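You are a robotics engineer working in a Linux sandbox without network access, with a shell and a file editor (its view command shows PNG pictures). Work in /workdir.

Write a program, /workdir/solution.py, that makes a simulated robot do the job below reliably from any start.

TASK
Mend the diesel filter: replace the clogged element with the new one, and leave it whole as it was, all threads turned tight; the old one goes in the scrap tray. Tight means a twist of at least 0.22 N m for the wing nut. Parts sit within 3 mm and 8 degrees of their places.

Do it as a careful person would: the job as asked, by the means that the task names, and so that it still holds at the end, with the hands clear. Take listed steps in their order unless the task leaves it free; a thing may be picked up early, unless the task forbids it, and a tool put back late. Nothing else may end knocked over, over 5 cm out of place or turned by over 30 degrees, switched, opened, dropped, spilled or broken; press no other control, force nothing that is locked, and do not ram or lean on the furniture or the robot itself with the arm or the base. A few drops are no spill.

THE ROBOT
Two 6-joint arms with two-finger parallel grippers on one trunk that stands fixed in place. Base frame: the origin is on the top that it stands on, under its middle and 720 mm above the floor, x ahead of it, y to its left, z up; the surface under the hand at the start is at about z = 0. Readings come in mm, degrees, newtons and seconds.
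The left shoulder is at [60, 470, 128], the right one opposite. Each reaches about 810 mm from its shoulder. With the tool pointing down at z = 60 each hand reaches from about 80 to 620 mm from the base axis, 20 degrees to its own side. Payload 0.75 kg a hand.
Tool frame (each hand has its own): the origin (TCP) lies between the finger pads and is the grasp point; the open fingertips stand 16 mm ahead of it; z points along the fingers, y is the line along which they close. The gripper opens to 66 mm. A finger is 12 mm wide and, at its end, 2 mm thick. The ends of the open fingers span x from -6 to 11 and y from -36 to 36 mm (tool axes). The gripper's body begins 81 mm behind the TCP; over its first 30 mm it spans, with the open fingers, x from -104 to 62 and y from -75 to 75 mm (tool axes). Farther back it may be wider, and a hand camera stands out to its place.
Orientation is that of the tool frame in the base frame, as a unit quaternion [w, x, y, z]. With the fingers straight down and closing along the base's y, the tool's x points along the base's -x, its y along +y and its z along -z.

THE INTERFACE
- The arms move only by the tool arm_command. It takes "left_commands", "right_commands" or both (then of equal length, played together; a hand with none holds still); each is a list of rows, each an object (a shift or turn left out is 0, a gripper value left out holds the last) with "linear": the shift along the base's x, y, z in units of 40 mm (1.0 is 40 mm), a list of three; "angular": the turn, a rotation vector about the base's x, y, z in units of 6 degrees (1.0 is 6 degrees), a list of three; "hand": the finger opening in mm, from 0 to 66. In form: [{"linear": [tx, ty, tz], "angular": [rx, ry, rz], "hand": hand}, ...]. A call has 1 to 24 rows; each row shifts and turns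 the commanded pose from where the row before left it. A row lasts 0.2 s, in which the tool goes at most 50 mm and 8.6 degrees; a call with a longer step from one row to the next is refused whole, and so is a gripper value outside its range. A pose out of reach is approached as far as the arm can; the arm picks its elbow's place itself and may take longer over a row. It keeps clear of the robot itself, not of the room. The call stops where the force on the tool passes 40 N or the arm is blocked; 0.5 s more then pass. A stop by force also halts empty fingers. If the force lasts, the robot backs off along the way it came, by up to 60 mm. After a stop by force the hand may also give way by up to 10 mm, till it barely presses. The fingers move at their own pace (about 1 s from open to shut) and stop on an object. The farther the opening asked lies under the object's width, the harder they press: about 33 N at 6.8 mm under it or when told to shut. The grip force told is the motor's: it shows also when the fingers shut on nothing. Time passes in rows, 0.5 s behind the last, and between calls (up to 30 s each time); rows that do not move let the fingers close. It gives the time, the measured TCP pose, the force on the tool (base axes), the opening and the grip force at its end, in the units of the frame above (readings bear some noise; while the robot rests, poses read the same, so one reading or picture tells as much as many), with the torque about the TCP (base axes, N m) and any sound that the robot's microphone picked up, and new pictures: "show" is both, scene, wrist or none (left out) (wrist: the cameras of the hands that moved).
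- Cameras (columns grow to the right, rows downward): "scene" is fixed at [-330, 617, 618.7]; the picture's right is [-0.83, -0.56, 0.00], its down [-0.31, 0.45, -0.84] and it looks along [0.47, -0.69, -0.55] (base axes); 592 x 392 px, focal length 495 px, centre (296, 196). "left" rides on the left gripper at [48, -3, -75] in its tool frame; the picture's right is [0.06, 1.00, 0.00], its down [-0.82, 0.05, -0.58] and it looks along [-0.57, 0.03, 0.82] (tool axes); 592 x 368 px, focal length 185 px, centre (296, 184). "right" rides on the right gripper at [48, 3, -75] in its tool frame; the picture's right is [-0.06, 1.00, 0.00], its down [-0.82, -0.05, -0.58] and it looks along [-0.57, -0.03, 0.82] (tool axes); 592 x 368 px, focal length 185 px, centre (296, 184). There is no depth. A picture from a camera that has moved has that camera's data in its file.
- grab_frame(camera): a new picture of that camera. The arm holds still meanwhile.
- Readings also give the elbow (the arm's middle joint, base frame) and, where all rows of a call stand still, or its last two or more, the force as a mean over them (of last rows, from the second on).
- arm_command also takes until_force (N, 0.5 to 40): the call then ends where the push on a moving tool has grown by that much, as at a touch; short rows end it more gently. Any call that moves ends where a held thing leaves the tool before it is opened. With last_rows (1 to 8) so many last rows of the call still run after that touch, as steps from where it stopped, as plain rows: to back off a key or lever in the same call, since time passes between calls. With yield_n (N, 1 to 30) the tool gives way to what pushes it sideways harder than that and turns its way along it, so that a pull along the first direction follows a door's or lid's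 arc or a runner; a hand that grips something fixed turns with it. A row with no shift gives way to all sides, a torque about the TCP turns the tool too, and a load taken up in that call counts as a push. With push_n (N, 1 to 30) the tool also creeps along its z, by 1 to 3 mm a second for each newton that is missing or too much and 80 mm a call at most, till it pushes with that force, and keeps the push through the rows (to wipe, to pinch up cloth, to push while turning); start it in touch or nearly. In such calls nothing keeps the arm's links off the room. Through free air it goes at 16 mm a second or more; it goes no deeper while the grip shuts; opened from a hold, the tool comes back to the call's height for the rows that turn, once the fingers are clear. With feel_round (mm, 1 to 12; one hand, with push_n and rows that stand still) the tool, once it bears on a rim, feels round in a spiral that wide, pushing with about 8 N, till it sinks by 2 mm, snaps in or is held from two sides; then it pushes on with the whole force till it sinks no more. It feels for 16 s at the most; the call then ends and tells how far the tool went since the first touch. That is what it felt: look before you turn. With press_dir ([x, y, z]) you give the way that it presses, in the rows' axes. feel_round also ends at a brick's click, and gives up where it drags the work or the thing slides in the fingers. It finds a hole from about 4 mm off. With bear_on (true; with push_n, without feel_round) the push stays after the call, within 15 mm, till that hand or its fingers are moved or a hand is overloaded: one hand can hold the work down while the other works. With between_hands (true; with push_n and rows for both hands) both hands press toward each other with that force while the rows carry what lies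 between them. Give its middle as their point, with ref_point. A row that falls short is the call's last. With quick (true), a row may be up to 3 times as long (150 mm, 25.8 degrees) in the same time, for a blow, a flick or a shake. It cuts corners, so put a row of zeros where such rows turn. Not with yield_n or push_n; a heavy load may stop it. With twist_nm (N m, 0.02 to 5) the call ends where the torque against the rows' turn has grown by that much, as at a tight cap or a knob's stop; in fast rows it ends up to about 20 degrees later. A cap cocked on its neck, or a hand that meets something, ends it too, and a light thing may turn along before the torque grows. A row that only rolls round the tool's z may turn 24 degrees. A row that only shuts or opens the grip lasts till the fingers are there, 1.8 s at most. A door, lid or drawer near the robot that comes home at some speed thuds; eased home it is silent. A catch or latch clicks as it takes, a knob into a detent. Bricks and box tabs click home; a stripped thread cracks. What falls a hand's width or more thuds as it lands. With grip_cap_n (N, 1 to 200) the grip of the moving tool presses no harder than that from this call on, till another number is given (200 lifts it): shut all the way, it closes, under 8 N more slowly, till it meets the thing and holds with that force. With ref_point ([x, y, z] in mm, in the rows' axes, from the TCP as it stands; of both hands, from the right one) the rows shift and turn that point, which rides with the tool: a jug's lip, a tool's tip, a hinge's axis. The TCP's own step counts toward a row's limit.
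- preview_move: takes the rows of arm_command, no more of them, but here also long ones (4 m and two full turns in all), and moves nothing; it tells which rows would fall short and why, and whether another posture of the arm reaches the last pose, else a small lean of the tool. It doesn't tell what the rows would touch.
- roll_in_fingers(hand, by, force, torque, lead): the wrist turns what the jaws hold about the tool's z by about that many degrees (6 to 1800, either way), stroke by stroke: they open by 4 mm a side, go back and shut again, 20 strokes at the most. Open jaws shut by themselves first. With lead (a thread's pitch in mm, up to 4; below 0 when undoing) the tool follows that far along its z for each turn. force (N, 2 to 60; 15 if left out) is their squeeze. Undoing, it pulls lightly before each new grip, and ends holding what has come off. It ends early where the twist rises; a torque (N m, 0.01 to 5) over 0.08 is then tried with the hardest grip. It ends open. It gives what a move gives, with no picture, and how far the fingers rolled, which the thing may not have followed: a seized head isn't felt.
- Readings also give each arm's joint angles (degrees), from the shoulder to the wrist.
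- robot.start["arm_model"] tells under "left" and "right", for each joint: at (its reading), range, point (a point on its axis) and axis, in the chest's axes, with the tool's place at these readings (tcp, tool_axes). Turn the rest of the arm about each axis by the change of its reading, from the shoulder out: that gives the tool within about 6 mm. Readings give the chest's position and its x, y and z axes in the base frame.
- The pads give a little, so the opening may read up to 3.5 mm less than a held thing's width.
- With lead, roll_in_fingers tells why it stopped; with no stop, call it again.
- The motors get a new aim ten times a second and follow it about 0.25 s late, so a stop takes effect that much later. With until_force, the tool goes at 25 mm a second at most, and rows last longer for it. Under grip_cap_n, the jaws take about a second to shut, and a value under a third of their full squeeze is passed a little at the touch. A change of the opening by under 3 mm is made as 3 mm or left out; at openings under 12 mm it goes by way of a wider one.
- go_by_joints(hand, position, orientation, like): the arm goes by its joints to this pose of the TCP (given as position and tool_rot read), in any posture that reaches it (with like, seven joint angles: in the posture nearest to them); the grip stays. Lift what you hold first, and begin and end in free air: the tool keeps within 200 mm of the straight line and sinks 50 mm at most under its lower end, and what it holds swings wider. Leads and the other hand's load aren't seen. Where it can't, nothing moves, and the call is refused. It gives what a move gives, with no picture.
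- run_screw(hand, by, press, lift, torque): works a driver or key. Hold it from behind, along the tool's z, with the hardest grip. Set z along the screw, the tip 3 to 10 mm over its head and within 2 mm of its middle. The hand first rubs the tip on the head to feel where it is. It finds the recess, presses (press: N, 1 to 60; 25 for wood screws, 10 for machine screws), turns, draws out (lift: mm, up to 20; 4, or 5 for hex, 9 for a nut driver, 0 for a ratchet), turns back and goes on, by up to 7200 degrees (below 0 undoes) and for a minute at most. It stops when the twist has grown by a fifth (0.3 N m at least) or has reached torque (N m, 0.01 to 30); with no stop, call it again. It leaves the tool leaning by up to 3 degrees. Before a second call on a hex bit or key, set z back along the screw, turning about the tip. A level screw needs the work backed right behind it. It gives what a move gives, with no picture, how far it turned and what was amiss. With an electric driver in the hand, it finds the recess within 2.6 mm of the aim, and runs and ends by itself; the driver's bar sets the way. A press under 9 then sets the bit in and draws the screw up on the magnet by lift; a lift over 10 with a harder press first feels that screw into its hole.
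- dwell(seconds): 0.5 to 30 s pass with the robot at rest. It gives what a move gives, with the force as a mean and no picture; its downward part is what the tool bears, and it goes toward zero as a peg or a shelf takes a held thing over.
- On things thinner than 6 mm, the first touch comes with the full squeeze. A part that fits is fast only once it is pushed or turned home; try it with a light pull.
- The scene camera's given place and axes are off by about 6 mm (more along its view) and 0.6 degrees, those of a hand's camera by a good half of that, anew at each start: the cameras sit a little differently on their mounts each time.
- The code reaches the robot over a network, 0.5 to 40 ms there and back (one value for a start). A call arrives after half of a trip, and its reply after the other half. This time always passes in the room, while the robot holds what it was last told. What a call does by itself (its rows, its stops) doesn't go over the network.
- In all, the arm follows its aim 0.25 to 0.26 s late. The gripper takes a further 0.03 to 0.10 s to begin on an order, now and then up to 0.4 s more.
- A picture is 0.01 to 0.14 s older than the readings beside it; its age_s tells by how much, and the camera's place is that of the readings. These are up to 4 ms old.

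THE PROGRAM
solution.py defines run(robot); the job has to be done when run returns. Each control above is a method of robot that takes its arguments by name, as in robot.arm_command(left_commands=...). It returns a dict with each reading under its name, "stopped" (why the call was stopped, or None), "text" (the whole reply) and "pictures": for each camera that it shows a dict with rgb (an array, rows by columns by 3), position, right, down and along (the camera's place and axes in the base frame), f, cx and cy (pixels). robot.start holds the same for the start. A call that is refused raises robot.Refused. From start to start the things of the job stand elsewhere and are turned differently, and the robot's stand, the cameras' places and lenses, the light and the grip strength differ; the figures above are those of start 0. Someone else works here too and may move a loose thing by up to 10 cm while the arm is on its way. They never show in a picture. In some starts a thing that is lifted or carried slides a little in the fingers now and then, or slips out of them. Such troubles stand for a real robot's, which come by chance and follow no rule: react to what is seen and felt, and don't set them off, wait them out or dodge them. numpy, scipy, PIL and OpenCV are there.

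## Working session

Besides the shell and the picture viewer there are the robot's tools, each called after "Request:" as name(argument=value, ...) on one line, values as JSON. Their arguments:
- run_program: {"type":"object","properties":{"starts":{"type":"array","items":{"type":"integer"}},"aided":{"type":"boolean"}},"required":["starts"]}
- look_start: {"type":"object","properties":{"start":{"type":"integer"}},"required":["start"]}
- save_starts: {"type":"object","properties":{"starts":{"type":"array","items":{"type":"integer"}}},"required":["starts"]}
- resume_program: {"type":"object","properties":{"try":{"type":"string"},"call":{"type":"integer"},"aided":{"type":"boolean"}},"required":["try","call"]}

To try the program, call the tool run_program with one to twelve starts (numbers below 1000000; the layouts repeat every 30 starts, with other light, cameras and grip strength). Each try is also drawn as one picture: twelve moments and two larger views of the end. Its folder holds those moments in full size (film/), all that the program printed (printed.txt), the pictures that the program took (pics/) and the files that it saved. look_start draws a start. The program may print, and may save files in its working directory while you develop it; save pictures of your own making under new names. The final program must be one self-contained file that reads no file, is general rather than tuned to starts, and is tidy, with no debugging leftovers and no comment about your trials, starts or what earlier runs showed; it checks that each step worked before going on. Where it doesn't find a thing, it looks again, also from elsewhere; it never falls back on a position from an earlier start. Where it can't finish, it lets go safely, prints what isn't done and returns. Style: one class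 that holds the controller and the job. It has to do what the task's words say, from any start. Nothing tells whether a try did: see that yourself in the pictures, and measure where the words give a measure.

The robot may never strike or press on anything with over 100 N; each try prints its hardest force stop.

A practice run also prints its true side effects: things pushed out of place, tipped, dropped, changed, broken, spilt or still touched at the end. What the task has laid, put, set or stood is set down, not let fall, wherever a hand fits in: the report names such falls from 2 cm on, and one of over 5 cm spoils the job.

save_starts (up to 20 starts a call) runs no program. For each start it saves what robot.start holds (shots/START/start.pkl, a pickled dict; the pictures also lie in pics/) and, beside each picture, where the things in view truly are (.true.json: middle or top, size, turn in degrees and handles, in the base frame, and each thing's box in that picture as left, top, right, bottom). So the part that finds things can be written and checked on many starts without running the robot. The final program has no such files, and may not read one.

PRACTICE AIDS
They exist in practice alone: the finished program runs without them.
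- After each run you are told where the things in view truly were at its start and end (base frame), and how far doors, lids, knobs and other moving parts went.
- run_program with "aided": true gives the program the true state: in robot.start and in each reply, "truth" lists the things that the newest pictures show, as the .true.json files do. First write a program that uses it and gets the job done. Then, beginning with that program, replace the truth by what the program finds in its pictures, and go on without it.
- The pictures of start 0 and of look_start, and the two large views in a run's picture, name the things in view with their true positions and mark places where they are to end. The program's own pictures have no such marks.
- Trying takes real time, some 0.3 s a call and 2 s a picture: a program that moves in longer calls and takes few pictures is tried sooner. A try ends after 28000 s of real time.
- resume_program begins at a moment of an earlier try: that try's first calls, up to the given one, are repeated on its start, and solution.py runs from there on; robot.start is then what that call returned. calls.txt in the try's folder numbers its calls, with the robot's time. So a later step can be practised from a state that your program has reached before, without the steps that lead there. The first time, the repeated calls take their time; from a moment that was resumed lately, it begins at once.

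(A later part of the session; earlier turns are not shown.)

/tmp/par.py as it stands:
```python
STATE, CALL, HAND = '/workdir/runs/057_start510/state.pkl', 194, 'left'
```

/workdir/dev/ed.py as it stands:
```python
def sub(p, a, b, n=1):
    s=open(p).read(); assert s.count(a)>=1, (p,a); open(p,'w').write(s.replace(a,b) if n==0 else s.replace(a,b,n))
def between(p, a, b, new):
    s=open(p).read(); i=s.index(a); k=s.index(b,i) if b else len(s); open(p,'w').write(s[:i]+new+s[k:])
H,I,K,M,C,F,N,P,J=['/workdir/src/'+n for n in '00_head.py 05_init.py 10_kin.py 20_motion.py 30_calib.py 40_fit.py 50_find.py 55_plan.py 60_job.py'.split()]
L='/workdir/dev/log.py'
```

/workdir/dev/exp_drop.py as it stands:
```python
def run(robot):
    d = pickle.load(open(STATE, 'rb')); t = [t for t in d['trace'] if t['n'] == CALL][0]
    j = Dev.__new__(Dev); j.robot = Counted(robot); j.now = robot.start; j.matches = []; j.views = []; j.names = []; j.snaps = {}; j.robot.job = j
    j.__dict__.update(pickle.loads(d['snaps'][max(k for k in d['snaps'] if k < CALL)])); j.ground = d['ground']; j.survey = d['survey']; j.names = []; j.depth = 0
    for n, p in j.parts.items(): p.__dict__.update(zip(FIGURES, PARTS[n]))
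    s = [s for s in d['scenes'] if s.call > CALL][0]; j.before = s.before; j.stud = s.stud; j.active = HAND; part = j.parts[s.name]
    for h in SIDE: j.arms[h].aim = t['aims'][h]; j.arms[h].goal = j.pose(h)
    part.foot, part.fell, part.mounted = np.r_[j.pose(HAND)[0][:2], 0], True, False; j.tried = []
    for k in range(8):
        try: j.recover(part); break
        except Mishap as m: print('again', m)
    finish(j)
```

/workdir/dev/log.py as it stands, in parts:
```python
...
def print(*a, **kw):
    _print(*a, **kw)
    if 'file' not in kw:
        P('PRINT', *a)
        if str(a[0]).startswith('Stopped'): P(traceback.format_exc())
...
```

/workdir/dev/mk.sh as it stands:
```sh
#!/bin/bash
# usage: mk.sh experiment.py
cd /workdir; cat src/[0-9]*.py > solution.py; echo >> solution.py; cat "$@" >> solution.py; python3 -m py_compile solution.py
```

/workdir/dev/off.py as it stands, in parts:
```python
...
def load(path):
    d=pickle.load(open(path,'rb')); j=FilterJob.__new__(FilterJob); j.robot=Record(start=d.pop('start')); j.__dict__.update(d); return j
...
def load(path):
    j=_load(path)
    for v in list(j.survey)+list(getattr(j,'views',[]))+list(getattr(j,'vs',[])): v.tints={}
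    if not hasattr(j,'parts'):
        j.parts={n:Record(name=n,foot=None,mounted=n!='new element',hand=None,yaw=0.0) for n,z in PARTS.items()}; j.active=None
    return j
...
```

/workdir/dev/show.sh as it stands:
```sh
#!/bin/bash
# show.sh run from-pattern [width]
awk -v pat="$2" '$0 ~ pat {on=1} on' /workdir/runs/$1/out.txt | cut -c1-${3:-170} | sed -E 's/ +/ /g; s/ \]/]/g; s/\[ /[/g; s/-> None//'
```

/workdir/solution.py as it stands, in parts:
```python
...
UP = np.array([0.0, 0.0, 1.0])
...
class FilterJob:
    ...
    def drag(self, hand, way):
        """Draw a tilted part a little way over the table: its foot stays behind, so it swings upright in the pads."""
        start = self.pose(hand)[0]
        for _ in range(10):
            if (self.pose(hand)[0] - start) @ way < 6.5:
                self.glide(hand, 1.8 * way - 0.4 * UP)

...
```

```bash
cd /workdir; f() { dev/show.sh $1 "$2" 400 | awk '/view [0-9]+ call/ {match($0,/nut \[[^]]*\] y-?[0-9]+ t[0-9]+/); s=substr($0,RSTART,RLENGTH); if (s!=p) print "   TRUE", s; p=s; next} {print}' | grep -E "TRUE|DROP|PRINT|plan_rescue|shut_on|HELD|parking|let_go|^ ?pose|fit_held|sink.*True|> strip" | grep -v changes| cut -c1-140; }; f 059_start510 recover; echo "STATE, CALL, HAND = '/workdir/runs/057_start511/state.pkl', 709, 'right'" > /tmp/par.py; dev/mk.sh dev/log.py dev/exp_drop.py /tmp/par.py
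```

```text
   TRUE nut [244, 165, 7] y-165 t118
 pose 0.78 [247.8 172.9] L0 axis [0. 0. 1.]
 pose 1.47 [250.3 165.3] L0 axis [0.21 -0.98 0.]
 plan_rescue (wing nut) -> (305.95, left, R, [248.15 175.56 8.], [0.21 -0.98 0.]) 
 sink (left, 11.07) -> True | n6 at [250.89 164.03 17.27] F [-2.4, 5.2, 15.2] w 57.6 g 0
 shut_on (left, wing nut)  | n1 at [251.41 163.02 17.87] F [-2.0, 2.8, 0.8] w 43.4 g 30
 parking_spot (left, wing nut, 44.00, True) -> (108.13, [260. 252. 0.], -92.48) | n0 at [251.54 162.94 190.76] F [-0.6, -0.5, -2.7] w 43.4 g
 HELD wing nut thought 179.3 true 166.0 tilt 113
   TRUE nut [255, 249, 178] y0 t113
 sink (left, 3.87) -> True | n8 at [260.94 254.84 17.5] F [-1.2, -0.3, 10.8] w 43.4 g 30
 let_go (left)  | n2 at [260.95 255.04 17.61] F [1.8, -3.0, -0.4] w 58.4 g 0
   TRUE nut [256, 252, 7] y0 t118
 pose 1.74 [260.9 252.5] L0 axis [0. 1. 0.]
PRINT again the wing nut does not stand where it should
 pose 1.58 [260.9 252.5] L0 axis [0. 1. 0.]
 plan_rescue (wing nut) -> (36.64, left, R, [260.92 242.02 8.], [0. 1. 0.]) 
 sink (left, 9.68) -> True | n3 at [261.37 263.07 19.67] F [0.3, 3.1, 7.6] w 57.7 g 0
 shut_on (left, wing nut)  | n1 at [261.08 263.26 19.98] F [3.6, 0.0, 0.2] w 43.4 g 30
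 parking_spot (left, wing nut, -36.00, False) -> (188.12, [236. 192. 0.], 77.32) | n0 at [260.4 263.57 189.24] F [0.2, -0.9, -2.4] w 43.4 g 
 HELD wing nut thought 166.8 true 161.0 tilt 35
   TRUE nut [230, 184, 175] y167 t35
 sink (left, 10.39) -> True | n6 at [239.15 199.99 27.35] F [0.6, -0.5, 7.6] w 43.4 g 29
 let_go (left)  | n2 at [241.56 207.34 29.59] F [1.5, -0.1, -3.2] w 58.4 g 0
   TRUE nut [233, 201, 11] y166 t0
 pose 1.58 [238.7 201.1] L0 axis [0. 0. 1.]
```

Request:
resume_program(try="057_start511", call=709, aided=true)

```text
start 511: the program ran to its end; ended at 1730 s after 602 calls; force stops 0; side effects: none; picture: runs/060_start511/film.png
truly, at the start (base frame, mm): filter head middle [221.0, -49.0, 72.0], turned -93.0 degrees; new element middle [86.0, 207.0, 39.0], turned 1.0 degrees; filter cover middle [221.0, -49.0, 87.0], turned -93.0 degrees; copper washer middle [221.0, -49.0, 135.0], turned -93.0 degrees; wing nut middle [221.0, -49.0, 147.0], turned -93.0 degrees; scrap top [98.0, -265.0, 4.0], turned -109.0 degrees; leaflet middle [425.0, -78.0, 133.0], turned -98.0 degrees; thick short bolt middle [502.0, 369.0, 11.0], turned 67.0 degrees; scrap tray middle [98.0, -265.0, 18.0], turned -109.0 degrees; big nut middle [519.0, 421.0, 9.0], turned -70.0 degrees; thin short bolt middle [528.0, 405.0, 9.0], turned 105.0 degrees; ball stud middle [594.0, 412.0, 16.0], turned to -0.0 degrees (shut 0.0, open 22.0); bolt nut middle [611.0, 470.0, 12.0], turned -94.0 degrees; mount bracket middle [250.0, 796.0, 25.0], turned -90.0 degrees
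truly, at the end (base frame, mm): filter head middle [220.0, -52.0, 72.0], turned -94.0 degrees; filter cover middle [220.0, -51.0, 87.0], turned -96.0 degrees; copper washer middle [219.0, -53.0, 136.0], turned -88.0 degrees; wing nut middle [246.0, -213.0, 11.0], turned -153.0 degrees; clogged element middle [96.0, -263.0, 34.0], turned -34.0 degrees; scrap top [98.0, -265.0, 4.0], turned -109.0 degrees; scrap tray middle [98.0, -265.0, 18.0], turned -109.0 degrees; leaflet middle [425.0, -78.0, 133.0], turned -98.0 degrees; filter board middle [127.0, 144.0, 11.0], turned -90.0 degrees; thick short bolt middle [502.0, 369.0, 11.0], turned 67.0 degrees; thin short bolt middle [528.0, 405.0, 9.0], turned 105.0 degrees; big nut middle [519.0, 421.0, 9.0], turned -70.0 degrees
truly, parts that move: ball stud turns from 0 (shut) to 22 (open) degrees: -0 at the start, -0 to -0 on the way, -0 at the end
again the wing nut does not stand where it should
again the wing nut has left the fingers
again the wing nut does not stand where it should
again the wing nut does not stand where it should
again the fingers met something beside the wing nut
again the wing nut does not stand where it should
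```

```bash
cd /workdir; uptime; f() { dev/show.sh $1 "$2" 400 | awk '/view [0-9]+ call/ {match($0,/nut \[[^]]*\] y-?[0-9]+ t[0-9]+/); s=substr($0,RSTART,RLENGTH); if (s!=p) print "   TRUE", s; p=s; next} {print}' | grep -E "TRUE|DROP|PRINT|plan_rescue|shut_on|HELD|parking|let_go|^ ?pose|fit_held|sink.*True|> strip" | grep -v changes| cut -c1-140; }; f 060_start511 recover; python3 - <<'E'
exec(open('/workdir/dev/off.py').read())
d=pickle.load(open('/workdir/runs/060_start511/state.pkl','rb')); print(sum(t['real'] for t in d['trace']), len(d['trace']))
E
```

```text
 12:08:03 up 20:12,  0 users,  load average: 0.08, 0.08, 0.02
   TRUE nut [275, -256, 7] y-122 t118
 pose 0.54 [265.1 -250.6] L0 axis [-0.81 -0.59 0.]
 pose 1.17 [279.3 -254.] L0 axis [0.87 -0.5 0.]
 pose 0.90 [277.4 -265.] L0 axis [0.87 0.5 0.]
 plan_rescue (wing nut) -> (290.96, right, R, [270.22 -248.75 8.], [0.87 -0.5 0.]) 
 sink (right, 11.07) -> True | n7 at [279.78 -253.64 17.15] F [-4.7, -0.7, 15.3] w 57.7 g 0
 shut_on (right, wing nut)  | n1 at [281.7 -252.42 17.26] F [-1.0, -1.3, 3.3] w 43.4 g 33
 parking_spot (right, wing nut, 44.00, True) -> (145.48, [248. -252. 0.], 94.23) | n0 at [280.12 -253.88 188.23] F [0.8, 0.1, -4.2] w 43.4 g
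 HELD wing nut thought 180.4 true 167.0 tilt 117
   TRUE nut [244, -255, 179] y-176 t117
 sink (right, 3.25) -> True | n8 at [249.16 -254.28 16.81] F [-1.8, -1.0, 13.5] w 43.4 g 33
 let_go (right)  | n2 at [247.5 -253.64 17.17] F [-1.4, 2.8, 4.4] w 58.0 g 0
   TRUE nut [245, -256, 7] y-176 t118
 pose 1.44 [247.9 -253.] L0 axis [0.1 -0.99 0.]
PRINT again the wing nut does not stand where it should
 pose 1.25 [247.9 -253.] L0 axis [0.1 -0.99 0.]
 plan_rescue (wing nut) -> (84.36, right, R, [246.83 -242.57 8.], [0.1 -0.99 0.]) 
 sink (right, 9.68) -> True | n3 at [249.74 -265.12 19.5] F [-3.3, -9.0, 17.9] w 58.3 g 2
 shut_on (right, wing nut)  | n1 at [249.81 -265.25 20.02] F [-2.5, 0.7, 0.9] w 43.4 g 32
PRINT again the wing nut has left the fingers
   TRUE nut [222, -261, 7] y-79 t118
 pose 1.54 [226. -259.2] L0 axis [-0.98 -0.21 0.]
 plan_rescue (wing nut) -> (749.80, right, R, [236.27 -257.02 8.], [-0.98 -0.21 0.]) 
 sink (right, 10.00) -> True | n4 at [222.79 -259.05 17.28] F [-0.5, 0.2, 9.2] w 57.7 g 0
 shut_on (right, wing nut)  | n1 at [222.27 -259.53 17.86] F [-1.2, -1.6, -0.3] w 43.4 g 33
 parking_spot (right, wing nut, -36.00, True) -> (289.10, [248. -204. 0.], -95.25) | n0 at [221.77 -259.02 189.54] F [-0.6, 0.4, -4.3] w 43.
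 HELD wing nut thought 179.1 true 166.0 tilt 117
   TRUE nut [246, -204, 178] y-5 t117
 sink (right, 3.86) -> True | n8 at [248.93 -207.24 17.05] F [-2.0, -1.8, 11.3] w 43.4 g 34
 let_go (right)  | n2 at [249.52 -205.87 17.86] F [-1.0, -1.6, 0.6] w 58.3 g 0
   TRUE nut [246, -205, 7] y-5 t118
 pose 1.08 [250.7 -200.3] L0 axis [-0.21 -0.98 0.]
PRINT again the wing nut does not stand where it should
 pose 1.33 [248.3 -202.7] L0 axis [-0.1 -0.99 0.]
 plan_rescue (wing nut) -> (169.71, right, R, [249.42 -192.22 8.], [-0.1 -0.99 0.]) 
 sink (right, 9.68) -> True | n3 at [247.94 -214.23 19.58] F [-2.1, -4.7, 10.3] w 58.0 g 0
 shut_on (right, wing nut)  | n1 at [247.02 -213. 19.49] F [-2.5, -1.5, 5.1] w 43.4 g 33
 parking_spot (right, wing nut, -36.00, False) -> (268.83, [248. -204. 0.], -80.25) | n0 at [245.21 -213.39 190.39] F [-0.9, 0.7, -3.8] w 43
 HELD wing nut thought 167.7 true 161.0 tilt 38
   TRUE nut [243, -198, 175] y-170 t38
 sink (right, 9.87) -> True | n4 at [250.81 -212.21 27.6] F [-1.1, 0.0, 7.4] w 43.4 g 33
 let_go (right)  | n4 at [252.01 -218.63 27.39] F [0.8, -1.2, 1.3] w 58.3 g 0
   TRUE nut [247, -200, 8] y-180 t90
 pose 1.13 [249.7 -203.] L0 axis [0.21 0.98 0.]
PRINT again the wing nut does not stand where it should
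 pose 1.64 [250.9 -198.2] L0 axis [0. 1. 0.]
 plan_rescue (wing nut) -> (1145.33, right, R, [250.86 -208.66 8.], [0. 1. 0.]) 
 sink (right, 21.47) -> True | n4 at [252.27 -186.29 116.98] F [0.5, -0.3, 13.2] w 58.0 g 0
PRINT again the fingers met something beside the wing nut
 pose 1.60 [250.9 -197.9] L0 axis [0. 1. 0.]
 plan_rescue (wing nut) -> (1154.61, right, R, [250.86 -208.36 8.], [0. 1. 0.]) 
 sink (right, 10.00) -> True | n5 at [251.63 -193.87 17.] F [-0.3, -1.0, 12.5] w 58.0 g 0
 shut_on (right, wing nut)  | n1 at [251.89 -193.03 17.18] F [-1.2, -1.0, 0.2] w 41.9 g 33
 parking_spot (right, wing nut, 44.00, True) -> (145.48, [248. -252. 0.], 94.23) | n0 at [251.79 -192.9 189.12] F [-0.7, -0.1, -2.8] w 41.9 
 HELD wing nut thought 181.5 true 167.0 tilt 90
   TRUE nut [246, -251, 181] y4 t90
 sink (right, 3.19) -> True | n7 at [248.29 -256.47 17.32] F [-1.5, 0.1, 10.9] w 41.9 g 32
 let_go (right)  | n2 at [248.17 -257.16 18.51] F [3.0, 3.0, -3.5] w 57.7 g 0
   TRUE nut [245, -256, 8] y3 t90
 pose 1.62 [247.6 -252.1] L0 axis [0.21 -0.98 0.]
PRINT again the wing nut does not stand where it should
 pose 1.78 [247.6 -253.3] L0 axis [-0. -1. 0.]
 plan_rescue (wing nut) -> (91.26, right, R, [247.65 -242.84 8.], [-0. -1. 0.]) 
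 sink (right, 9.68) -> True | n2 at [249.12 -265.2 19.62] F [-0.4, -3.2, 7.9] w 58.0 g 1
 shut_on (right, wing nut)  | n1 at [249.12 -265.54 20.02] F [-1.5, -0.9, 0.1] w 42.5 g 33
 parking_spot (right, wing nut, -36.00, False) -> (268.83, [248. -204. 0.], -80.25) | n0 at [246.9 -266.17 188.84] F [-0.4, 0.5, -3.5] w 42.
 HELD wing nut thought 166.3 true 163.0 tilt 11
   TRUE nut [244, -199, 175] y-154 t11
 sink (right, 11.86) -> True | n7 at [251.03 -212.91 26.28] F [0.5, -2.1, 7.3] w 42.5 g 33
 let_go (right)  | n2 at [253.35 -219.35 26.67] F [1.7, -0.5, -1.1] w 58.3 g 0
   TRUE nut [246, -213, 11] y-153 t0
 pose 1.32 [249.9 -210.] L0 axis [0. 0. 1.]
984.7712440490723 602
```

```bash
cd /workdir; python3 - <<'E'
exec(open('dev/ed.py').read())
sub(J,'@ way < 6.5:','@ way < 8:')
sub(J,'1.8 * way - 0.4 * UP','2 * way - 0.7 * UP')
E
cat src/[0-9]*.py > solution.py; python3 -m py_compile solution.py; awk 'length>120' solution.py; wc -l solution.py; rm -rf /tmp/src_061; cp -r src /tmp/src_061; python3 - <<'E'
import ast,re,builtins
src=open('/workdir/solution.py').read(); t=ast.parse(src)
defs=[n.name for n in ast.walk(t) if isinstance(n,ast.FunctionDef)]
print('unused defs',[d for d in defs if len(re.findall(r'\b'+d+r'\b',src))<2])
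tops=[x.id for n in t.body if isinstance(n,ast.Assign) for x in n.targets]+[a.asname or a.name for n in t.body if isinstance(n,(ast.Import,ast.ImportFrom)) for a in n.names]
print('unused tops',[d for d in tops if len(re.findall(r'\b'+d+r'\b',src))<2])
attrs=set(re.findall(r'self\.(\w+)\(',src)); print('missing',attrs-set(defs))
print(re.findall(r'.*\b(?:open|truth|pickle|print)\(.*',src))
E
```

```text
1854 solution.py
unused defs ['__init__']
unused tops []
missing set()
["                print('Trying again: %s.' % mishap)", "                print('While withdrawing: %s.' % trouble)", "            print('The filter is mended and the old element is in the scrap tray.')", "            print('Stopped: %s. Not done: %s.' % (trouble, '; '.join(words for _, _, words in steps)))"]
```

Request:
run_program(starts=[1000,1001,1002,1003,1004,1005,1006,1007])

```text
start 1000: the program ran to its end; ended at 956 s after 829 calls; force stops 0; side effects: none; picture: runs/061_start1000/film.png
truly, at the start (base frame, mm): filter head middle [231.0, -34.0, 72.0], turned -106.0 degrees; new element middle [76.0, 189.0, 39.0], turned 159.0 degrees; filter cover middle [231.0, -34.0, 87.0], turned -106.0 degrees; copper washer middle [231.0, -34.0, 135.0], turned -106.0 degrees; wing nut middle [231.0, -34.0, 147.0], turned -106.0 degrees; thick short bolt middle [502.0, 419.0, 11.0], turned 67.0 degrees; big nut middle [519.0, 471.0, 9.0], turned -70.0 degrees; thin short bolt middle [528.0, 455.0, 9.0], turned 105.0 degrees; leaflet middle [471.0, -47.0, 133.0], turned -94.0 degrees; ball stud middle [594.0, 462.0, 16.0], turned to -0.0 degrees (shut 0.0, open 22.0); bolt nut middle [611.0, 520.0, 12.0], turned -94.0 degrees; ball joint middle [630.0, 447.0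, 14.0], turned 122.0 degrees; long bright bolt middle [638.0, 494.0, 13.0], turned 86.0 degrees; scrap tray middle [53.0, -192.0, 18.0], turned -81.0 degrees; longer dark bolt middle [649.0, 517.0, 13.0], turned -94.0 degrees; longest bolt middle [665.0, 538.0, 12.0], turned 85.0 degrees
truly, at the end (base frame, mm): filter head middle [231.0, -35.0, 72.0], turned -106.0 degrees; new element middle [231.0, -35.0, 70.0], turned 176.0 degrees; filter cover middle [230.0, -35.0, 87.0], turned -106.0 degrees; copper washer middle [230.0, -36.0, 135.0], turned -105.0 degrees; wing nut middle [231.0, -35.0, 147.0], turned 8.0 degrees; clogged element middle [51.0, -189.0, 34.0], turned -143.0 degrees; scrap top [53.0, -192.0, 4.0], turned -81.0 degrees; filter board middle [112.0, 179.0, 11.0], turned -91.0 degrees; scrap tray middle [53.0, -192.0, 18.0], turned -81.0 degrees; thick short bolt middle [502.0, 419.0, 11.0], turned 67.0 degrees; leaflet middle [471.0, -47.0, 133.0], turned -94.0 degrees; thin short bolt middle [528.0, 455.0, 9.0], turned 105.0 degrees; big nut middle [519.0, 471.0, 9.0], turned -70.0 degrees
truly, parts that move: ball stud turns from 0 (shut) to 22 (open) degrees: -0 at the start, -0 to -0 on the way, -0 at the end
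The filter is mended and the old element is in the scrap tray.

start 1001: the program ran to its end; ended at 1004 s after 854 calls; force stops 0; side effects: none; picture: runs/061_start1001/film.png
truly, at the start (base frame, mm): filter head middle [183.0, -7.0, 72.0], turned -128.0 degrees; new element middle [85.0, 219.0, 39.0], turned 37.0 degrees; filter cover middle [183.0, -7.0, 87.0], turned -128.0 degrees; copper washer middle [183.0, -7.0, 135.0], turned -128.0 degrees; wing nut middle [183.0, -7.0, 147.0], turned -128.0 degrees; scrap top [134.0, -229.0, 4.0], turned -92.0 degrees; leaflet middle [423.0, -28.0, 133.0], turned -89.0 degrees; scrap tray middle [134.0, -229.0, 18.0], turned -92.0 degrees; filter board middle [134.0, 218.0, 11.0], turned -107.0 degrees
truly, at the end (base frame, mm): filter head middle [183.0, -8.0, 72.0], turned -128.0 degrees; filter cover middle [182.0, -8.0, 87.0], turned -130.0 degrees; copper washer middle [183.0, -8.0, 135.0], turned -127.0 degrees; wing nut middle [183.0, -8.0, 147.0], turned 12.0 degrees; clogged element middle [131.0, -226.0, 34.0], turned 171.0 degrees; scrap top [134.0, -229.0, 4.0], turned -92.0 degrees; scrap tray middle [134.0, -229.0, 18.0], turned -92.0 degrees; filter board middle [134.0, 218.0, 11.0], turned -107.0 degrees; thick short bolt middle [502.0, 419.0, 11.0], turned 67.0 degrees; leaflet middle [423.0, -28.0, 133.0], turned -89.0 degrees; thin short bolt middle [528.0, 455.0, 9.0], turned 105.0 degrees
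truly, parts that move: ball stud turns from 0 (shut) to 22 (open) degrees: -0 at the start, -0 to -0 on the way, -0 at the end
The filter is mended and the old element is in the scrap tray.

start 1002: the program ran to its end; ended at 971 s after 857 calls; force stops 0; side effects: none; picture: runs/061_start1002/film.png
truly, at the start (base frame, mm): filter head middle [153.0, -33.0, 72.0], turned 112.0 degrees; new element middle [133.0, -282.0, 39.0], turned -57.0 degrees; filter cover middle [153.0, -33.0, 87.0], turned 112.0 degrees; copper washer middle [153.0, -33.0, 135.0], turned 112.0 degrees; wing nut middle [153.0, -33.0, 147.0], turned 112.0 degrees; scrap top [191.0, 182.0, 4.0], turned 66.0 degrees; scrap tray middle [191.0, 182.0, 18.0], turned 66.0 degrees; filter board middle [179.0, -266.0, 11.0], turned 95.0 degrees
truly, at the end (base frame, mm): filter head middle [153.0, -35.0, 72.0], turned 112.0 degrees; filter cover middle [153.0, -35.0, 87.0], turned 112.0 degrees; copper washer middle [153.0, -35.0, 135.0], turned 93.0 degrees; wing nut middle [153.0, -35.0, 147.0], turned -158.0 degrees; clogged element middle [192.0, 182.0, 34.0], turned 141.0 degrees; filter board middle [179.0, -266.0, 11.0], turned 95.0 degrees; scrap tray middle [191.0, 182.0, 18.0], turned 66.0 degrees
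The filter is mended and the old element is in the scrap tray.

start 1003: the program ran to its end; ended at 1033 s after 907 calls; force stops 0; side effects: none; picture: runs/061_start1003/film.png
truly, at the start (base frame, mm): filter head middle [185.0, -17.0, 72.0], turned 90.0 degrees; new element middle [146.0, -275.0, 39.0], turned -157.0 degrees; filter cover middle [185.0, -17.0, 87.0], turned 90.0 degrees; copper washer middle [185.0, -17.0, 135.0], turned 90.0 degrees; wing nut middle [185.0, -17.0, 147.0], turned 90.0 degrees; scrap top [186.0, 160.0, 4.0], turned 90.0 degrees; scrap tray middle [186.0, 160.0, 18.0], turned 90.0 degrees; filter board middle [157.0, -248.0, 11.0], turned 75.0 degrees
truly, at the end (base frame, mm): filter head middle [184.0, -23.0, 72.0], turned 90.0 degrees; filter cover middle [185.0, -23.0, 87.0], turned 90.0 degrees; copper washer middle [185.0, -23.0, 135.0], turned 82.0 degrees; wing nut middle [184.0, -23.0, 147.0], turned -159.0 degrees; clogged element middle [183.0, 163.0, 34.0], turned 7.0 degrees; scrap top [186.0, 160.0, 4.0], turned 90.0 degrees; filter board middle [157.0, -248.0, 11.0], turned 75.0 degrees; scrap tray middle [186.0, 160.0, 18.0], turned 90.0 degrees
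The filter is mended and the old element is in the scrap tray.

start 1004: the program ran to its end; ended at 966 s after 851 calls; force stops 0; side effects: none; picture: runs/061_start1004/film.png
truly, at the start (base frame, mm): filter head middle [202.0, -1.0, 72.0], turned -137.0 degrees; new element middle [146.0, 219.0, 39.0], turned 19.0 degrees; filter cover middle [202.0, -1.0, 87.0], turned -137.0 degrees; copper washer middle [202.0, -1.0, 135.0], turned -137.0 degrees; wing nut middle [202.0, -1.0, 147.0], turned -137.0 degrees; scrap top [127.0, -266.0, 4.0], turned -73.0 degrees; leaflet middle [473.0, -74.0, 133.0], turned -102.0 degrees; scrap tray middle [127.0, -266.0, 18.0], turned -73.0 degrees; filter board middle [104.0, 225.0, 11.0], turned -82.0 degrees
truly, at the end (base frame, mm): filter head middle [202.0, -3.0, 72.0], turned -138.0 degrees; new element middle [203.0, -3.0, 70.0], turned 17.0 degrees; filter spring middle [203.0, -3.0, 110.0], turned -145.0 degrees; filter cover middle [203.0, -3.0, 87.0], turned -139.0 degrees; copper washer middle [202.0, -2.0, 135.0], turned -129.0 degrees; wing nut middle [202.0, -3.0, 147.0], turned 19.0 degrees; clogged element middle [125.0, -264.0, 34.0], turned -169.0 degrees; scrap top [127.0, -266.0, 4.0], turned -73.0 degrees; scrap tray middle [127.0, -266.0, 18.0], turned -73.0 degrees; filter board middle [104.0, 225.0, 11.0], turned -82.0 degrees; thick short bolt middle [502.0, 419.0, 11.0], turned 67.0 degrees; leaflet middle [473.0, -74.0, 133.0], turned -102.0 degrees; thin short bolt middle [528.0, 455.0, 9.0], turned 105.0 degrees
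The filter is mended and the old element is in the scrap tray.

start 1005: the program ran to its end; ended at 954 s after 860 calls; force stops 0; side effects: none; picture: runs/061_start1005/film.png
truly, at the start (base frame, mm): filter head middle [236.0, 0.0, 72.0], turned -81.0 degrees; new element middle [138.0, 183.0, 39.0], turned -130.0 degrees; filter cover middle [236.0, 0.0, 87.0], turned -81.0 degrees; copper washer middle [236.0, 0.0, 135.0], turned -81.0 degrees; wing nut middle [236.0, 0.0, 147.0], turned -81.0 degrees; scrap top [115.0, -196.0, 4.0], turned -69.0 degrees; leaflet middle [467.0, -82.0, 133.0], turned -79.0 degrees; scrap tray middle [115.0, -196.0, 18.0], turned -69.0 degrees; filter board middle [96.0, 215.0, 11.0], turned -74.0 degrees; thick short bolt middle [502.0, 419.0, 11.0], turned 67.0 degrees
truly, at the end (base frame, mm): filter head middle [234.0, 4.0, 72.0], turned -81.0 degrees; filter cover middle [234.0, 4.0, 87.0], turned -81.0 degrees; copper washer middle [234.0, 5.0, 135.0], turned -91.0 degrees; wing nut middle [234.0, 4.0, 147.0], turned 0.0 degrees; clogged element middle [119.0, -195.0, 34.0], turned -103.0 degrees; scrap top [115.0, -196.0, 4.0], turned -69.0 degrees; scrap tray middle [115.0, -196.0, 18.0], turned -69.0 degrees; filter board middle [96.0, 215.0, 11.0], turned -74.0 degrees; thick short bolt middle [502.0, 419.0, 11.0], turned 67.0 degrees; leaflet middle [467.0, -82.0, 133.0], turned -79.0 degrees; thin short bolt middle [528.0, 455.0, 9.0], turned 105.0 degrees; big nut middle [519.0, 471.0, 9.0], turned -70.0 degrees
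truly, parts that move: ball stud turns from 0 (shut) to 22 (open) degrees: -0 at the start, -0 to -0 on the way, -0 at the end
The filter is mended and the old element is in the scrap tray.

start 1006: the program ran to its end; ended at 987 s after 856 calls; force stops 0; side effects: none; picture: runs/061_start1006/film.png
truly, at the start (base frame, mm): filter head middle [129.0, 14.0, 72.0], turned -101.0 degrees; new element middle [92.0, 222.0, 39.0], turned -74.0 degrees; filter cover middle [129.0, 14.0, 87.0], turned -101.0 degrees; copper washer middle [129.0, 14.0, 135.0], turned -101.0 degrees; wing nut middle [129.0, 14.0, 147.0], turned -101.0 degrees; scrap top [45.0, -200.0, 4.0], turned -83.0 degrees; leaflet middle [374.0, -16.0, 133.0], turned -96.0 degrees; scrap tray middle [45.0, -200.0, 18.0], turned -83.0 degrees; filter board middle [28.0, 265.0, 11.0], turned -72.0 degrees
truly, at the end (base frame, mm): filter head middle [129.0, 21.0, 72.0], turned -101.0 degrees; filter cover middle [128.0, 22.0, 87.0], turned -100.0 degrees; copper washer middle [128.0, 22.0, 135.0], turned -104.0 degrees; wing nut middle [129.0, 21.0, 147.0], turned -1.0 degrees; clogged element middle [47.0, -201.0, 34.0], turned -120.0 degrees; scrap top [45.0, -200.0, 4.0], turned -83.0 degrees; filter board middle [28.0, 265.0, 11.0], turned -72.0 degrees; scrap tray middle [45.0, -200.0, 18.0], turned -83.0 degrees; thick short bolt middle [452.0, 469.0, 11.0], turned 67.0 degrees; thin short bolt middle [478.0, 505.0, 9.0], turned 105.0 degrees; leaflet middle [374.0, -16.0, 133.0], turned -96.0 degrees; ball stud middle [544.0, 512.0, 16.0], turned to -0.0 degrees (shut 0.0, open 22.0)
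truly, parts that move: ball stud turns from 0 (shut) to 22 (open) degrees: -0 at the start, -0 to -0 on the way, -0 at the end
The filter is mended and the old element is in the scrap tray.

start 1007: the program ran to its end; ended at 1000 s after 862 calls; force stops 0; side effects: none; picture: runs/061_start1007/film.png
truly, at the start (base frame, mm): filter head middle [145.0, 26.0, 72.0], turned -109.0 degrees; new element middle [64.0, 277.0, 39.0], turned 27.0 degrees; filter cover middle [145.0, 26.0, 87.0], turned -109.0 degrees; wing nut middle [145.0, 26.0, 147.0], turned -109.0 degrees; scrap top [108.0, -186.0, 4.0], turned -108.0 degrees; leaflet middle [453.0, 85.0, 133.0], turned -81.0 degrees; scrap tray middle [108.0, -186.0, 18.0], turned -108.0 degrees; filter board middle [92.0, 254.0, 11.0], turned -116.0 degrees; pebble middle [611.0, -297.0, 4.0], turned -13.0 degrees; pebble middle [650.0, -127.0, 5.0], turned 53.0 degrees
truly, at the end (base frame, mm): filter head middle [144.0, 30.0, 72.0], turned -109.0 degrees; filter cover middle [143.0, 30.0, 87.0], turned -110.0 degrees; copper washer middle [144.0, 30.0, 135.0], turned -111.0 degrees; wing nut middle [144.0, 30.0, 147.0], turned 4.0 degrees; clogged element middle [107.0, -182.0, 34.0], turned 177.0 degrees; scrap top [108.0, -186.0, 4.0], turned -108.0 degrees; filter board middle [92.0, 254.0, 11.0], turned -116.0 degrees; scrap tray middle [108.0, -186.0, 18.0], turned -108.0 degrees; leaflet middle [453.0, 85.0, 133.0], turned -81.0 degrees; thick short bolt middle [502.0, 469.0, 11.0], turned 67.0 degrees; thin short bolt middle [528.0, 505.0, 9.0], turned 105.0 degrees; big nut middle [519.0, 521.0, 9.0], turned -70.0 degrees
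truly, parts that move: ball stud turns from 0 (shut) to 22 (open) degrees: -0 at the start, -0 to -0 on the way, -0 at the end
The filter is mended and the old element is in the scrap tray.
```

Request:
run_program(starts=[1016,1017,1018,1019,1020,1021,1022,1023])

```text
start 1016: the program ran to its end; ended at 972 s after 836 calls; force stops 0; side effects: none; picture: runs/062_start1016/film.png
truly, at the start (base frame, mm): filter head middle [239.0, -35.0, 72.0], turned -81.0 degrees; new element middle [177.0, 244.0, 39.0], turned 76.0 degrees; filter cover middle [239.0, -35.0, 87.0], turned -81.0 degrees; wing nut middle [239.0, -35.0, 147.0], turned -81.0 degrees; scrap top [51.0, -249.0, 4.0], turned -109.0 degrees; thick short bolt middle [502.0, 419.0, 11.0], turned 67.0 degrees; leaflet middle [458.0, -79.0, 133.0], turned -93.0 degrees; big nut middle [519.0, 471.0, 9.0], turned -70.0 degrees; thin short bolt middle [528.0, 455.0, 9.0], turned 105.0 degrees; ball stud middle [594.0, 462.0, 16.0], turned to -0.0 degrees (shut 0.0, open 22.0); bolt nut middle [611.0, 520.0, 12.0], turned -94.0 degrees; ball joint middle [630.0, 447.0, 14.0], turned 122.0 degrees; long bright bolt middle [638.0, 494.0, 13.0], turned 86.0 degrees; longer dark bolt middle [649.0, 517.0, 13.0], turned -94.0 degrees; longest bolt middle [665.0, 538.0, 12.0], turned 85.0 degrees; bolt nut middle [653.0, 574.0, 12.0], turned -97.0 degrees
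truly, at the end (base frame, mm): filter head middle [239.0, -35.0, 72.0], turned -81.0 degrees; new element middle [239.0, -35.0, 70.0], turned 68.0 degrees; filter spring middle [240.0, -33.0, 110.0], turned -77.0 degrees; filter cover middle [239.0, -35.0, 87.0], turned -80.0 degrees; copper washer middle [240.0, -34.0, 135.0], turned -89.0 degrees; wing nut middle [239.0, -35.0, 147.0], turned 21.0 degrees; clogged element middle [50.0, -248.0, 34.0], turned 5.0 degrees; scrap top [51.0, -249.0, 4.0], turned -109.0 degrees; filter board middle [117.0, 230.0, 11.0], turned -90.0 degrees; scrap tray middle [51.0, -249.0, 18.0], turned -109.0 degrees; leaflet middle [458.0, -79.0, 133.0], turned -93.0 degrees; thick short bolt middle [502.0, 419.0, 11.0], turned 67.0 degrees; thin short bolt middle [528.0, 455.0, 9.0], turned 105.0 degrees
truly, parts that move: ball stud turns from 0 (shut) to 22 (open) degrees: -0 at the start, -0 to -0 on the way, -0 at the end
The filter is mended and the old element is in the scrap tray.

start 1017: the program ran to its end; ended at 985 s after 849 calls; force stops 0; side effects: none; picture: runs/062_start1017/film.png
truly, at the start (base frame, mm): filter head middle [161.0, -10.0, 72.0], turned 124.0 degrees; new element middle [159.0, -197.0, 39.0], turned 157.0 degrees; filter cover middle [161.0, -10.0, 87.0], turned 124.0 degrees; copper washer middle [161.0, -10.0, 135.0], turned 124.0 degrees; wing nut middle [161.0, -10.0, 147.0], turned 124.0 degrees; scrap top [110.0, 223.0, 4.0], turned 117.0 degrees; scrap tray middle [110.0, 223.0, 18.0], turned 117.0 degrees; filter board middle [130.0, -243.0, 11.0], turned 64.0 degrees
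truly, at the end (base frame, mm): filter head middle [159.0, -2.0, 72.0], turned 122.0 degrees; filter cover middle [159.0, -1.0, 87.0], turned 123.0 degrees; wing nut middle [159.0, -2.0, 147.0], turned 167.0 degrees; clogged element middle [110.0, 222.0, 34.0], turned 78.0 degrees; scrap top [110.0, 223.0, 4.0], turned 117.0 degrees; filter board middle [130.0, -243.0, 11.0], turned 64.0 degrees; scrap tray middle [110.0, 223.0, 18.0], turned 117.0 degrees
truly, parts that move: ball stud turns from 0 (shut) to 22 (open) degrees: -0 at the start, -0 to -0 on the way, -0 at the end
The filter is mended and the old element is in the scrap tray.

start 1018: the program ran to its end; ended at 4883 s after 2963 calls; force stops 0; side effects: none; picture: runs/062_start1018/film.png
truly, at the start (base frame, mm): filter head middle [188.0, -16.0, 72.0], turned -85.0 degrees; new element middle [40.0, 265.0, 39.0], turned 52.0 degrees; filter cover middle [188.0, -16.0, 87.0], turned -85.0 degrees; copper washer middle [188.0, -16.0, 135.0], turned -85.0 degrees; wing nut middle [188.0, -16.0, 147.0], turned -85.0 degrees; scrap top [12.0, -203.0, 4.0], turned -81.0 degrees; leaflet middle [402.0, 84.0, 133.0], turned -86.0 degrees; pebble middle [600.0, -127.0, 5.0], turned 53.0 degrees; filter board middle [49.0, 243.0, 11.0], turned -67.0 degrees; scrap tray middle [12.0, -203.0, 18.0], turned -81.0 degrees
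truly, at the end (base frame, mm): filter head middle [187.0, -16.0, 72.0], turned -86.0 degrees; filter cover middle [186.0, -16.0, 87.0], turned -89.0 degrees; copper washer middle [210.0, -59.0, 14.0], turned -164.0 degrees; wing nut middle [213.0, -192.0, 11.0], turned 149.0 degrees; clogged element middle [13.0, -202.0, 34.0], turned -135.0 degrees; scrap top [12.0, -203.0, 4.0], turned -81.0 degrees; filter board middle [49.0, 243.0, 11.0], turned -67.0 degrees; leaflet middle [411.0, 88.0, 133.0], turned -84.0 degrees; scrap tray middle [12.0, -203.0, 18.0], turned -81.0 degrees; thick short bolt middle [452.0, 469.0, 11.0], turned 67.0 degrees; thin short bolt middle [478.0, 505.0, 9.0], turned 105.0 degrees; big nut middle [469.0, 521.0, 9.0], turned -70.0 degrees
truly, parts that move: ball stud turns from 0 (shut) to 22 (open) degrees: -0 at the start, -0 to -0 on the way, -0 at the end
Trying again: the washer has left the fingers.
Trying again: the fingers did not shut on the washer.
Trying again: the fingers met something beside the washer.
Trying again: the fingers did not shut on the washer.
Trying again: the fingers did not shut on the washer.
Stopped: the washer does not show. Not done: put on the washer; screw the wing nut tight; see that the old element is still in the scrap tray.

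start 1019: the program ran to its end; ended at 1206 s after 1019 calls; force stops 0; side effects: none; picture: runs/062_start1019/film.png
truly, at the start (base frame, mm): filter head middle [135.0, 33.0, 72.0], turned 99.0 degrees; new element middle [123.0, -259.0, 39.0], turned -158.0 degrees; filter cover middle [135.0, 33.0, 87.0], turned 99.0 degrees; copper washer middle [135.0, 33.0, 135.0], turned 99.0 degrees; wing nut middle [135.0, 33.0, 147.0], turned 99.0 degrees; scrap top [136.0, 253.0, 4.0], turned 61.0 degrees; scrap tray middle [136.0, 253.0, 18.0], turned 61.0 degrees
truly, at the end (base frame, mm): filter head middle [135.0, 33.0, 72.0], turned 99.0 degrees; filter cover middle [135.0, 34.0, 87.0], turned 99.0 degrees; copper washer middle [135.0, 34.0, 135.0], turned 99.0 degrees; wing nut middle [135.0, 33.0, 147.0], turned -178.0 degrees; clogged element middle [136.0, 252.0, 34.0], turned 138.0 degrees; scrap top [136.0, 253.0, 4.0], turned 61.0 degrees; scrap tray middle [136.0, 253.0, 18.0], turned 61.0 degrees; filter board middle [105.0, -200.0, 11.0], turned 92.0 degrees
Trying again: the new element does not stand where it should.
The filter is mended and the old element is in the scrap tray.

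start 1020: the program ran to its end; ended at 1212 s after 1021 calls; force stops 0; side effects: none; picture: runs/062_start1020/film.png
truly, at the start (base frame, mm): filter head middle [153.0, 61.0, 72.0], turned -85.0 degrees; new element middle [90.0, 302.0, 39.0], turned -43.0 degrees; filter cover middle [153.0, 61.0, 87.0], turned -85.0 degrees; copper washer middle [153.0, 61.0, 135.0], turned -85.0 degrees; wing nut middle [153.0, 61.0, 147.0], turned -85.0 degrees; scrap top [108.0, -226.0, 4.0], turned -114.0 degrees; leaflet middle [401.0, 20.0, 133.0], turned -95.0 degrees; scrap tray middle [108.0, -226.0, 18.0], turned -114.0 degrees; filter board middle [79.0, 291.0, 11.0], turned -77.0 degrees; thick short bolt middle [452.0, 469.0, 11.0], turned 67.0 degrees
truly, at the end (base frame, mm): filter head middle [153.0, 62.0, 72.0], turned -86.0 degrees; filter cover middle [152.0, 62.0, 87.0], turned -50.0 degrees; copper washer middle [153.0, 62.0, 135.0], turned -13.0 degrees; wing nut middle [153.0, 62.0, 147.0], turned 1.0 degrees; clogged element middle [112.0, -227.0, 34.0], turned -15.0 degrees; scrap top [108.0, -226.0, 4.0], turned -114.0 degrees; scrap tray middle [108.0, -226.0, 18.0], turned -114.0 degrees; filter board middle [79.0, 291.0, 11.0], turned -77.0 degrees; leaflet middle [401.0, 20.0, 133.0], turned -95.0 degrees
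truly, parts that move: ball stud turns from 0 (shut) to 22 (open) degrees: -0 at the start, -0 to -0 on the way, -0 at the end
Trying again: the cover has left the fingers.
Trying again: the cover does not stand where it should.
The filter is mended and the old element is in the scrap tray.

start 1021: the program ran to its end; ended at 1609 s after 1267 calls; force stops 0; side effects: none; picture: runs/062_start1021/film.png
truly, at the start (base frame, mm): filter head middle [221.0, -49.0, 72.0], turned -93.0 degrees; new element middle [86.0, 207.0, 39.0], turned 1.0 degrees; filter cover middle [221.0, -49.0, 87.0], turned -93.0 degrees; copper washer middle [221.0, -49.0, 135.0], turned -93.0 degrees; wing nut middle [221.0, -49.0, 147.0], turned -93.0 degrees; scrap top [98.0, -265.0, 4.0], turned -109.0 degrees; big nut middle [519.0, 421.0, 9.0], turned -70.0 degrees; thick short bolt middle [502.0, 369.0, 11.0], turned 67.0 degrees; thin short bolt middle [528.0, 405.0, 9.0], turned 105.0 degrees; leaflet middle [425.0, -78.0, 133.0], turned -98.0 degrees; ball stud middle [594.0, 412.0, 16.0], turned to -0.0 degrees (shut 0.0, open 22.0); bolt nut middle [611.0, 470.0, 12.0], turned -94.0 degrees; scrap tray middle [98.0, -265.0, 18.0], turned -109.0 degrees; ball joint middle [630.0, 397.0, 14.0], turned 122.0 degrees; long bright bolt middle [638.0, 444.0, 13.0], turned 86.0 degrees; longer dark bolt middle [649.0, 467.0, 13.0], turned -94.0 degrees
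truly, at the end (base frame, mm): filter head middle [221.0, -50.0, 72.0], turned -93.0 degrees; new element middle [220.0, -50.0, 70.0], turned 11.0 degrees; filter spring middle [221.0, -50.0, 110.0], turned 152.0 degrees; filter cover middle [221.0, -49.0, 87.0], turned -165.0 degrees; copper washer middle [220.0, -50.0, 135.0], turned -89.0 degrees; wing nut middle [221.0, -50.0, 147.0], turned 18.0 degrees; clogged element middle [97.0, -265.0, 34.0], turned -23.0 degrees; scrap tray middle [98.0, -265.0, 18.0], turned -109.0 degrees; filter board middle [127.0, 144.0, 11.0], turned -90.0 degrees; leaflet middle [435.0, -77.0, 133.0], turned -96.0 degrees; thick short bolt middle [502.0, 369.0, 11.0], turned 67.0 degrees; thin short bolt middle [528.0, 405.0, 9.0], turned 105.0 degrees
truly, parts that move: ball stud turns from 0 (shut) to 22 (open) degrees: -0 at the start, -0 to -0 on the way, -0 at the end
Trying again: the cover has left the fingers.
Trying again: the cover does not stand where it should.
Trying again: the spring has left the fingers.
Trying again: the spring does not stand where it should.
The filter is mended and the old element is in the scrap tray.

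start 1022: the program ran to its end; ended at 1044 s after 914 calls; force stops 0; side effects: none; picture: runs/062_start1022/film.png
truly, at the start (base frame, mm): filter head middle [142.0, -41.0, 72.0], turned -65.0 degrees; new element middle [159.0, 156.0, 39.0], turned 49.0 degrees; filter cover middle [142.0, -41.0, 87.0], turned -65.0 degrees; wing nut middle [142.0, -41.0, 147.0], turned -65.0 degrees; scrap top [77.0, -271.0, 4.0], turned -84.0 degrees; thick short bolt middle [502.0, 419.0, 11.0], turned 67.0 degrees; big nut middle [519.0, 471.0, 9.0], turned -70.0 degrees; thin short bolt middle [528.0, 455.0, 9.0], turned 105.0 degrees; leaflet middle [453.0, -77.0, 133.0], turned -91.0 degrees; scrap tray middle [77.0, -271.0, 18.0], turned -84.0 degrees; ball stud middle [594.0, 462.0, 16.0], turned to -0.0 degrees (shut 0.0, open 22.0); filter board middle [130.0, 217.0, 11.0], turned -94.0 degrees; ball joint middle [630.0, 447.0, 14.0], turned 122.0 degrees
truly, at the end (base frame, mm): filter head middle [142.0, -43.0, 72.0], turned -65.0 degrees; new element middle [143.0, -43.0, 70.0], turned 40.0 degrees; filter spring middle [144.0, -41.0, 110.0], turned -64.0 degrees; filter cover middle [142.0, -42.0, 87.0], turned -78.0 degrees; copper washer middle [142.0, -43.0, 135.0], turned -29.0 degrees; wing nut middle [142.0, -43.0, 147.0], turned 17.0 degrees; clogged element middle [74.0, -270.0, 34.0], turned -116.0 degrees; scrap top [77.0, -271.0, 4.0], turned -84.0 degrees; filter board middle [130.0, 217.0, 11.0], turned -94.0 degrees; scrap tray middle [77.0, -271.0, 18.0], turned -84.0 degrees; leaflet middle [453.0, -77.0, 133.0], turned -91.0 degrees; thick short bolt middle [502.0, 419.0, 11.0], turned 67.0 degrees; thin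 short bolt middle [528.0, 455.0, 9.0], turned 105.0 degrees
truly, parts that move: ball stud turns from 0 (shut) to 22 (open) degrees: -0 at the start, -0 to -0 on the way, -0 at the end
Trying again: the fingers did not shut on the cover.
The filter is mended and the old element is in the scrap tray.

start 1023: the program ran to its end; ended at 983 s after 866 calls; force stops 0; side effects: none; picture: runs/062_start1023/film.png
truly, at the start (base frame, mm): filter head middle [129.0, 31.0, 72.0], turned -101.0 degrees; new element middle [34.0, 212.0, 39.0], turned 145.0 degrees; filter cover middle [129.0, 31.0, 87.0], turned -101.0 degrees; copper washer middle [129.0, 31.0, 135.0], turned -101.0 degrees; wing nut middle [129.0, 31.0, 147.0], turned -101.0 degrees; scrap top [99.0, -169.0, 4.0], turned -80.0 degrees; leaflet middle [395.0, 74.0, 133.0], turned -80.0 degrees; scrap tray middle [99.0, -169.0, 18.0], turned -80.0 degrees; filter board middle [34.0, 242.0, 11.0], turned -70.0 degrees
truly, at the end (base frame, mm): filter head middle [129.0, 32.0, 72.0], turned -101.0 degrees; filter cover middle [129.0, 32.0, 87.0], turned -102.0 degrees; copper washer middle [130.0, 31.0, 135.0], turned -105.0 degrees; wing nut middle [129.0, 32.0, 147.0], turned 4.0 degrees; clogged element middle [100.0, -169.0, 34.0], turned -145.0 degrees; scrap top [99.0, -169.0, 4.0], turned -80.0 degrees; scrap tray middle [99.0, -169.0, 18.0], turned -80.0 degrees; filter board middle [34.0, 242.0, 11.0], turned -70.0 degrees; leaflet middle [395.0, 74.0, 133.0], turned -80.0 degrees
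The filter is mended and the old element is in the scrap tray.
```

```bash
cd /workdir && cmp <(cat src/[0-9]*.py) solution.py && echo same && python3 -m py_compile solution.py && wc -l solution.py && grep -nE "open\(|truth|pickle|imwrite|\.save\(" solution.py | head; ls runs | tail -20
```

```text
same
1854 solution.py
057_start515
058_start510
059_start510
060_start511
061_start1000
061_start1001
061_start1002
061_start1003
061_start1004
061_start1005
061_start1006
061_start1007
062_start1016
062_start1017
062_start1018
062_start1019
062_start1020
062_start1021
062_start1022
062_start1023
```

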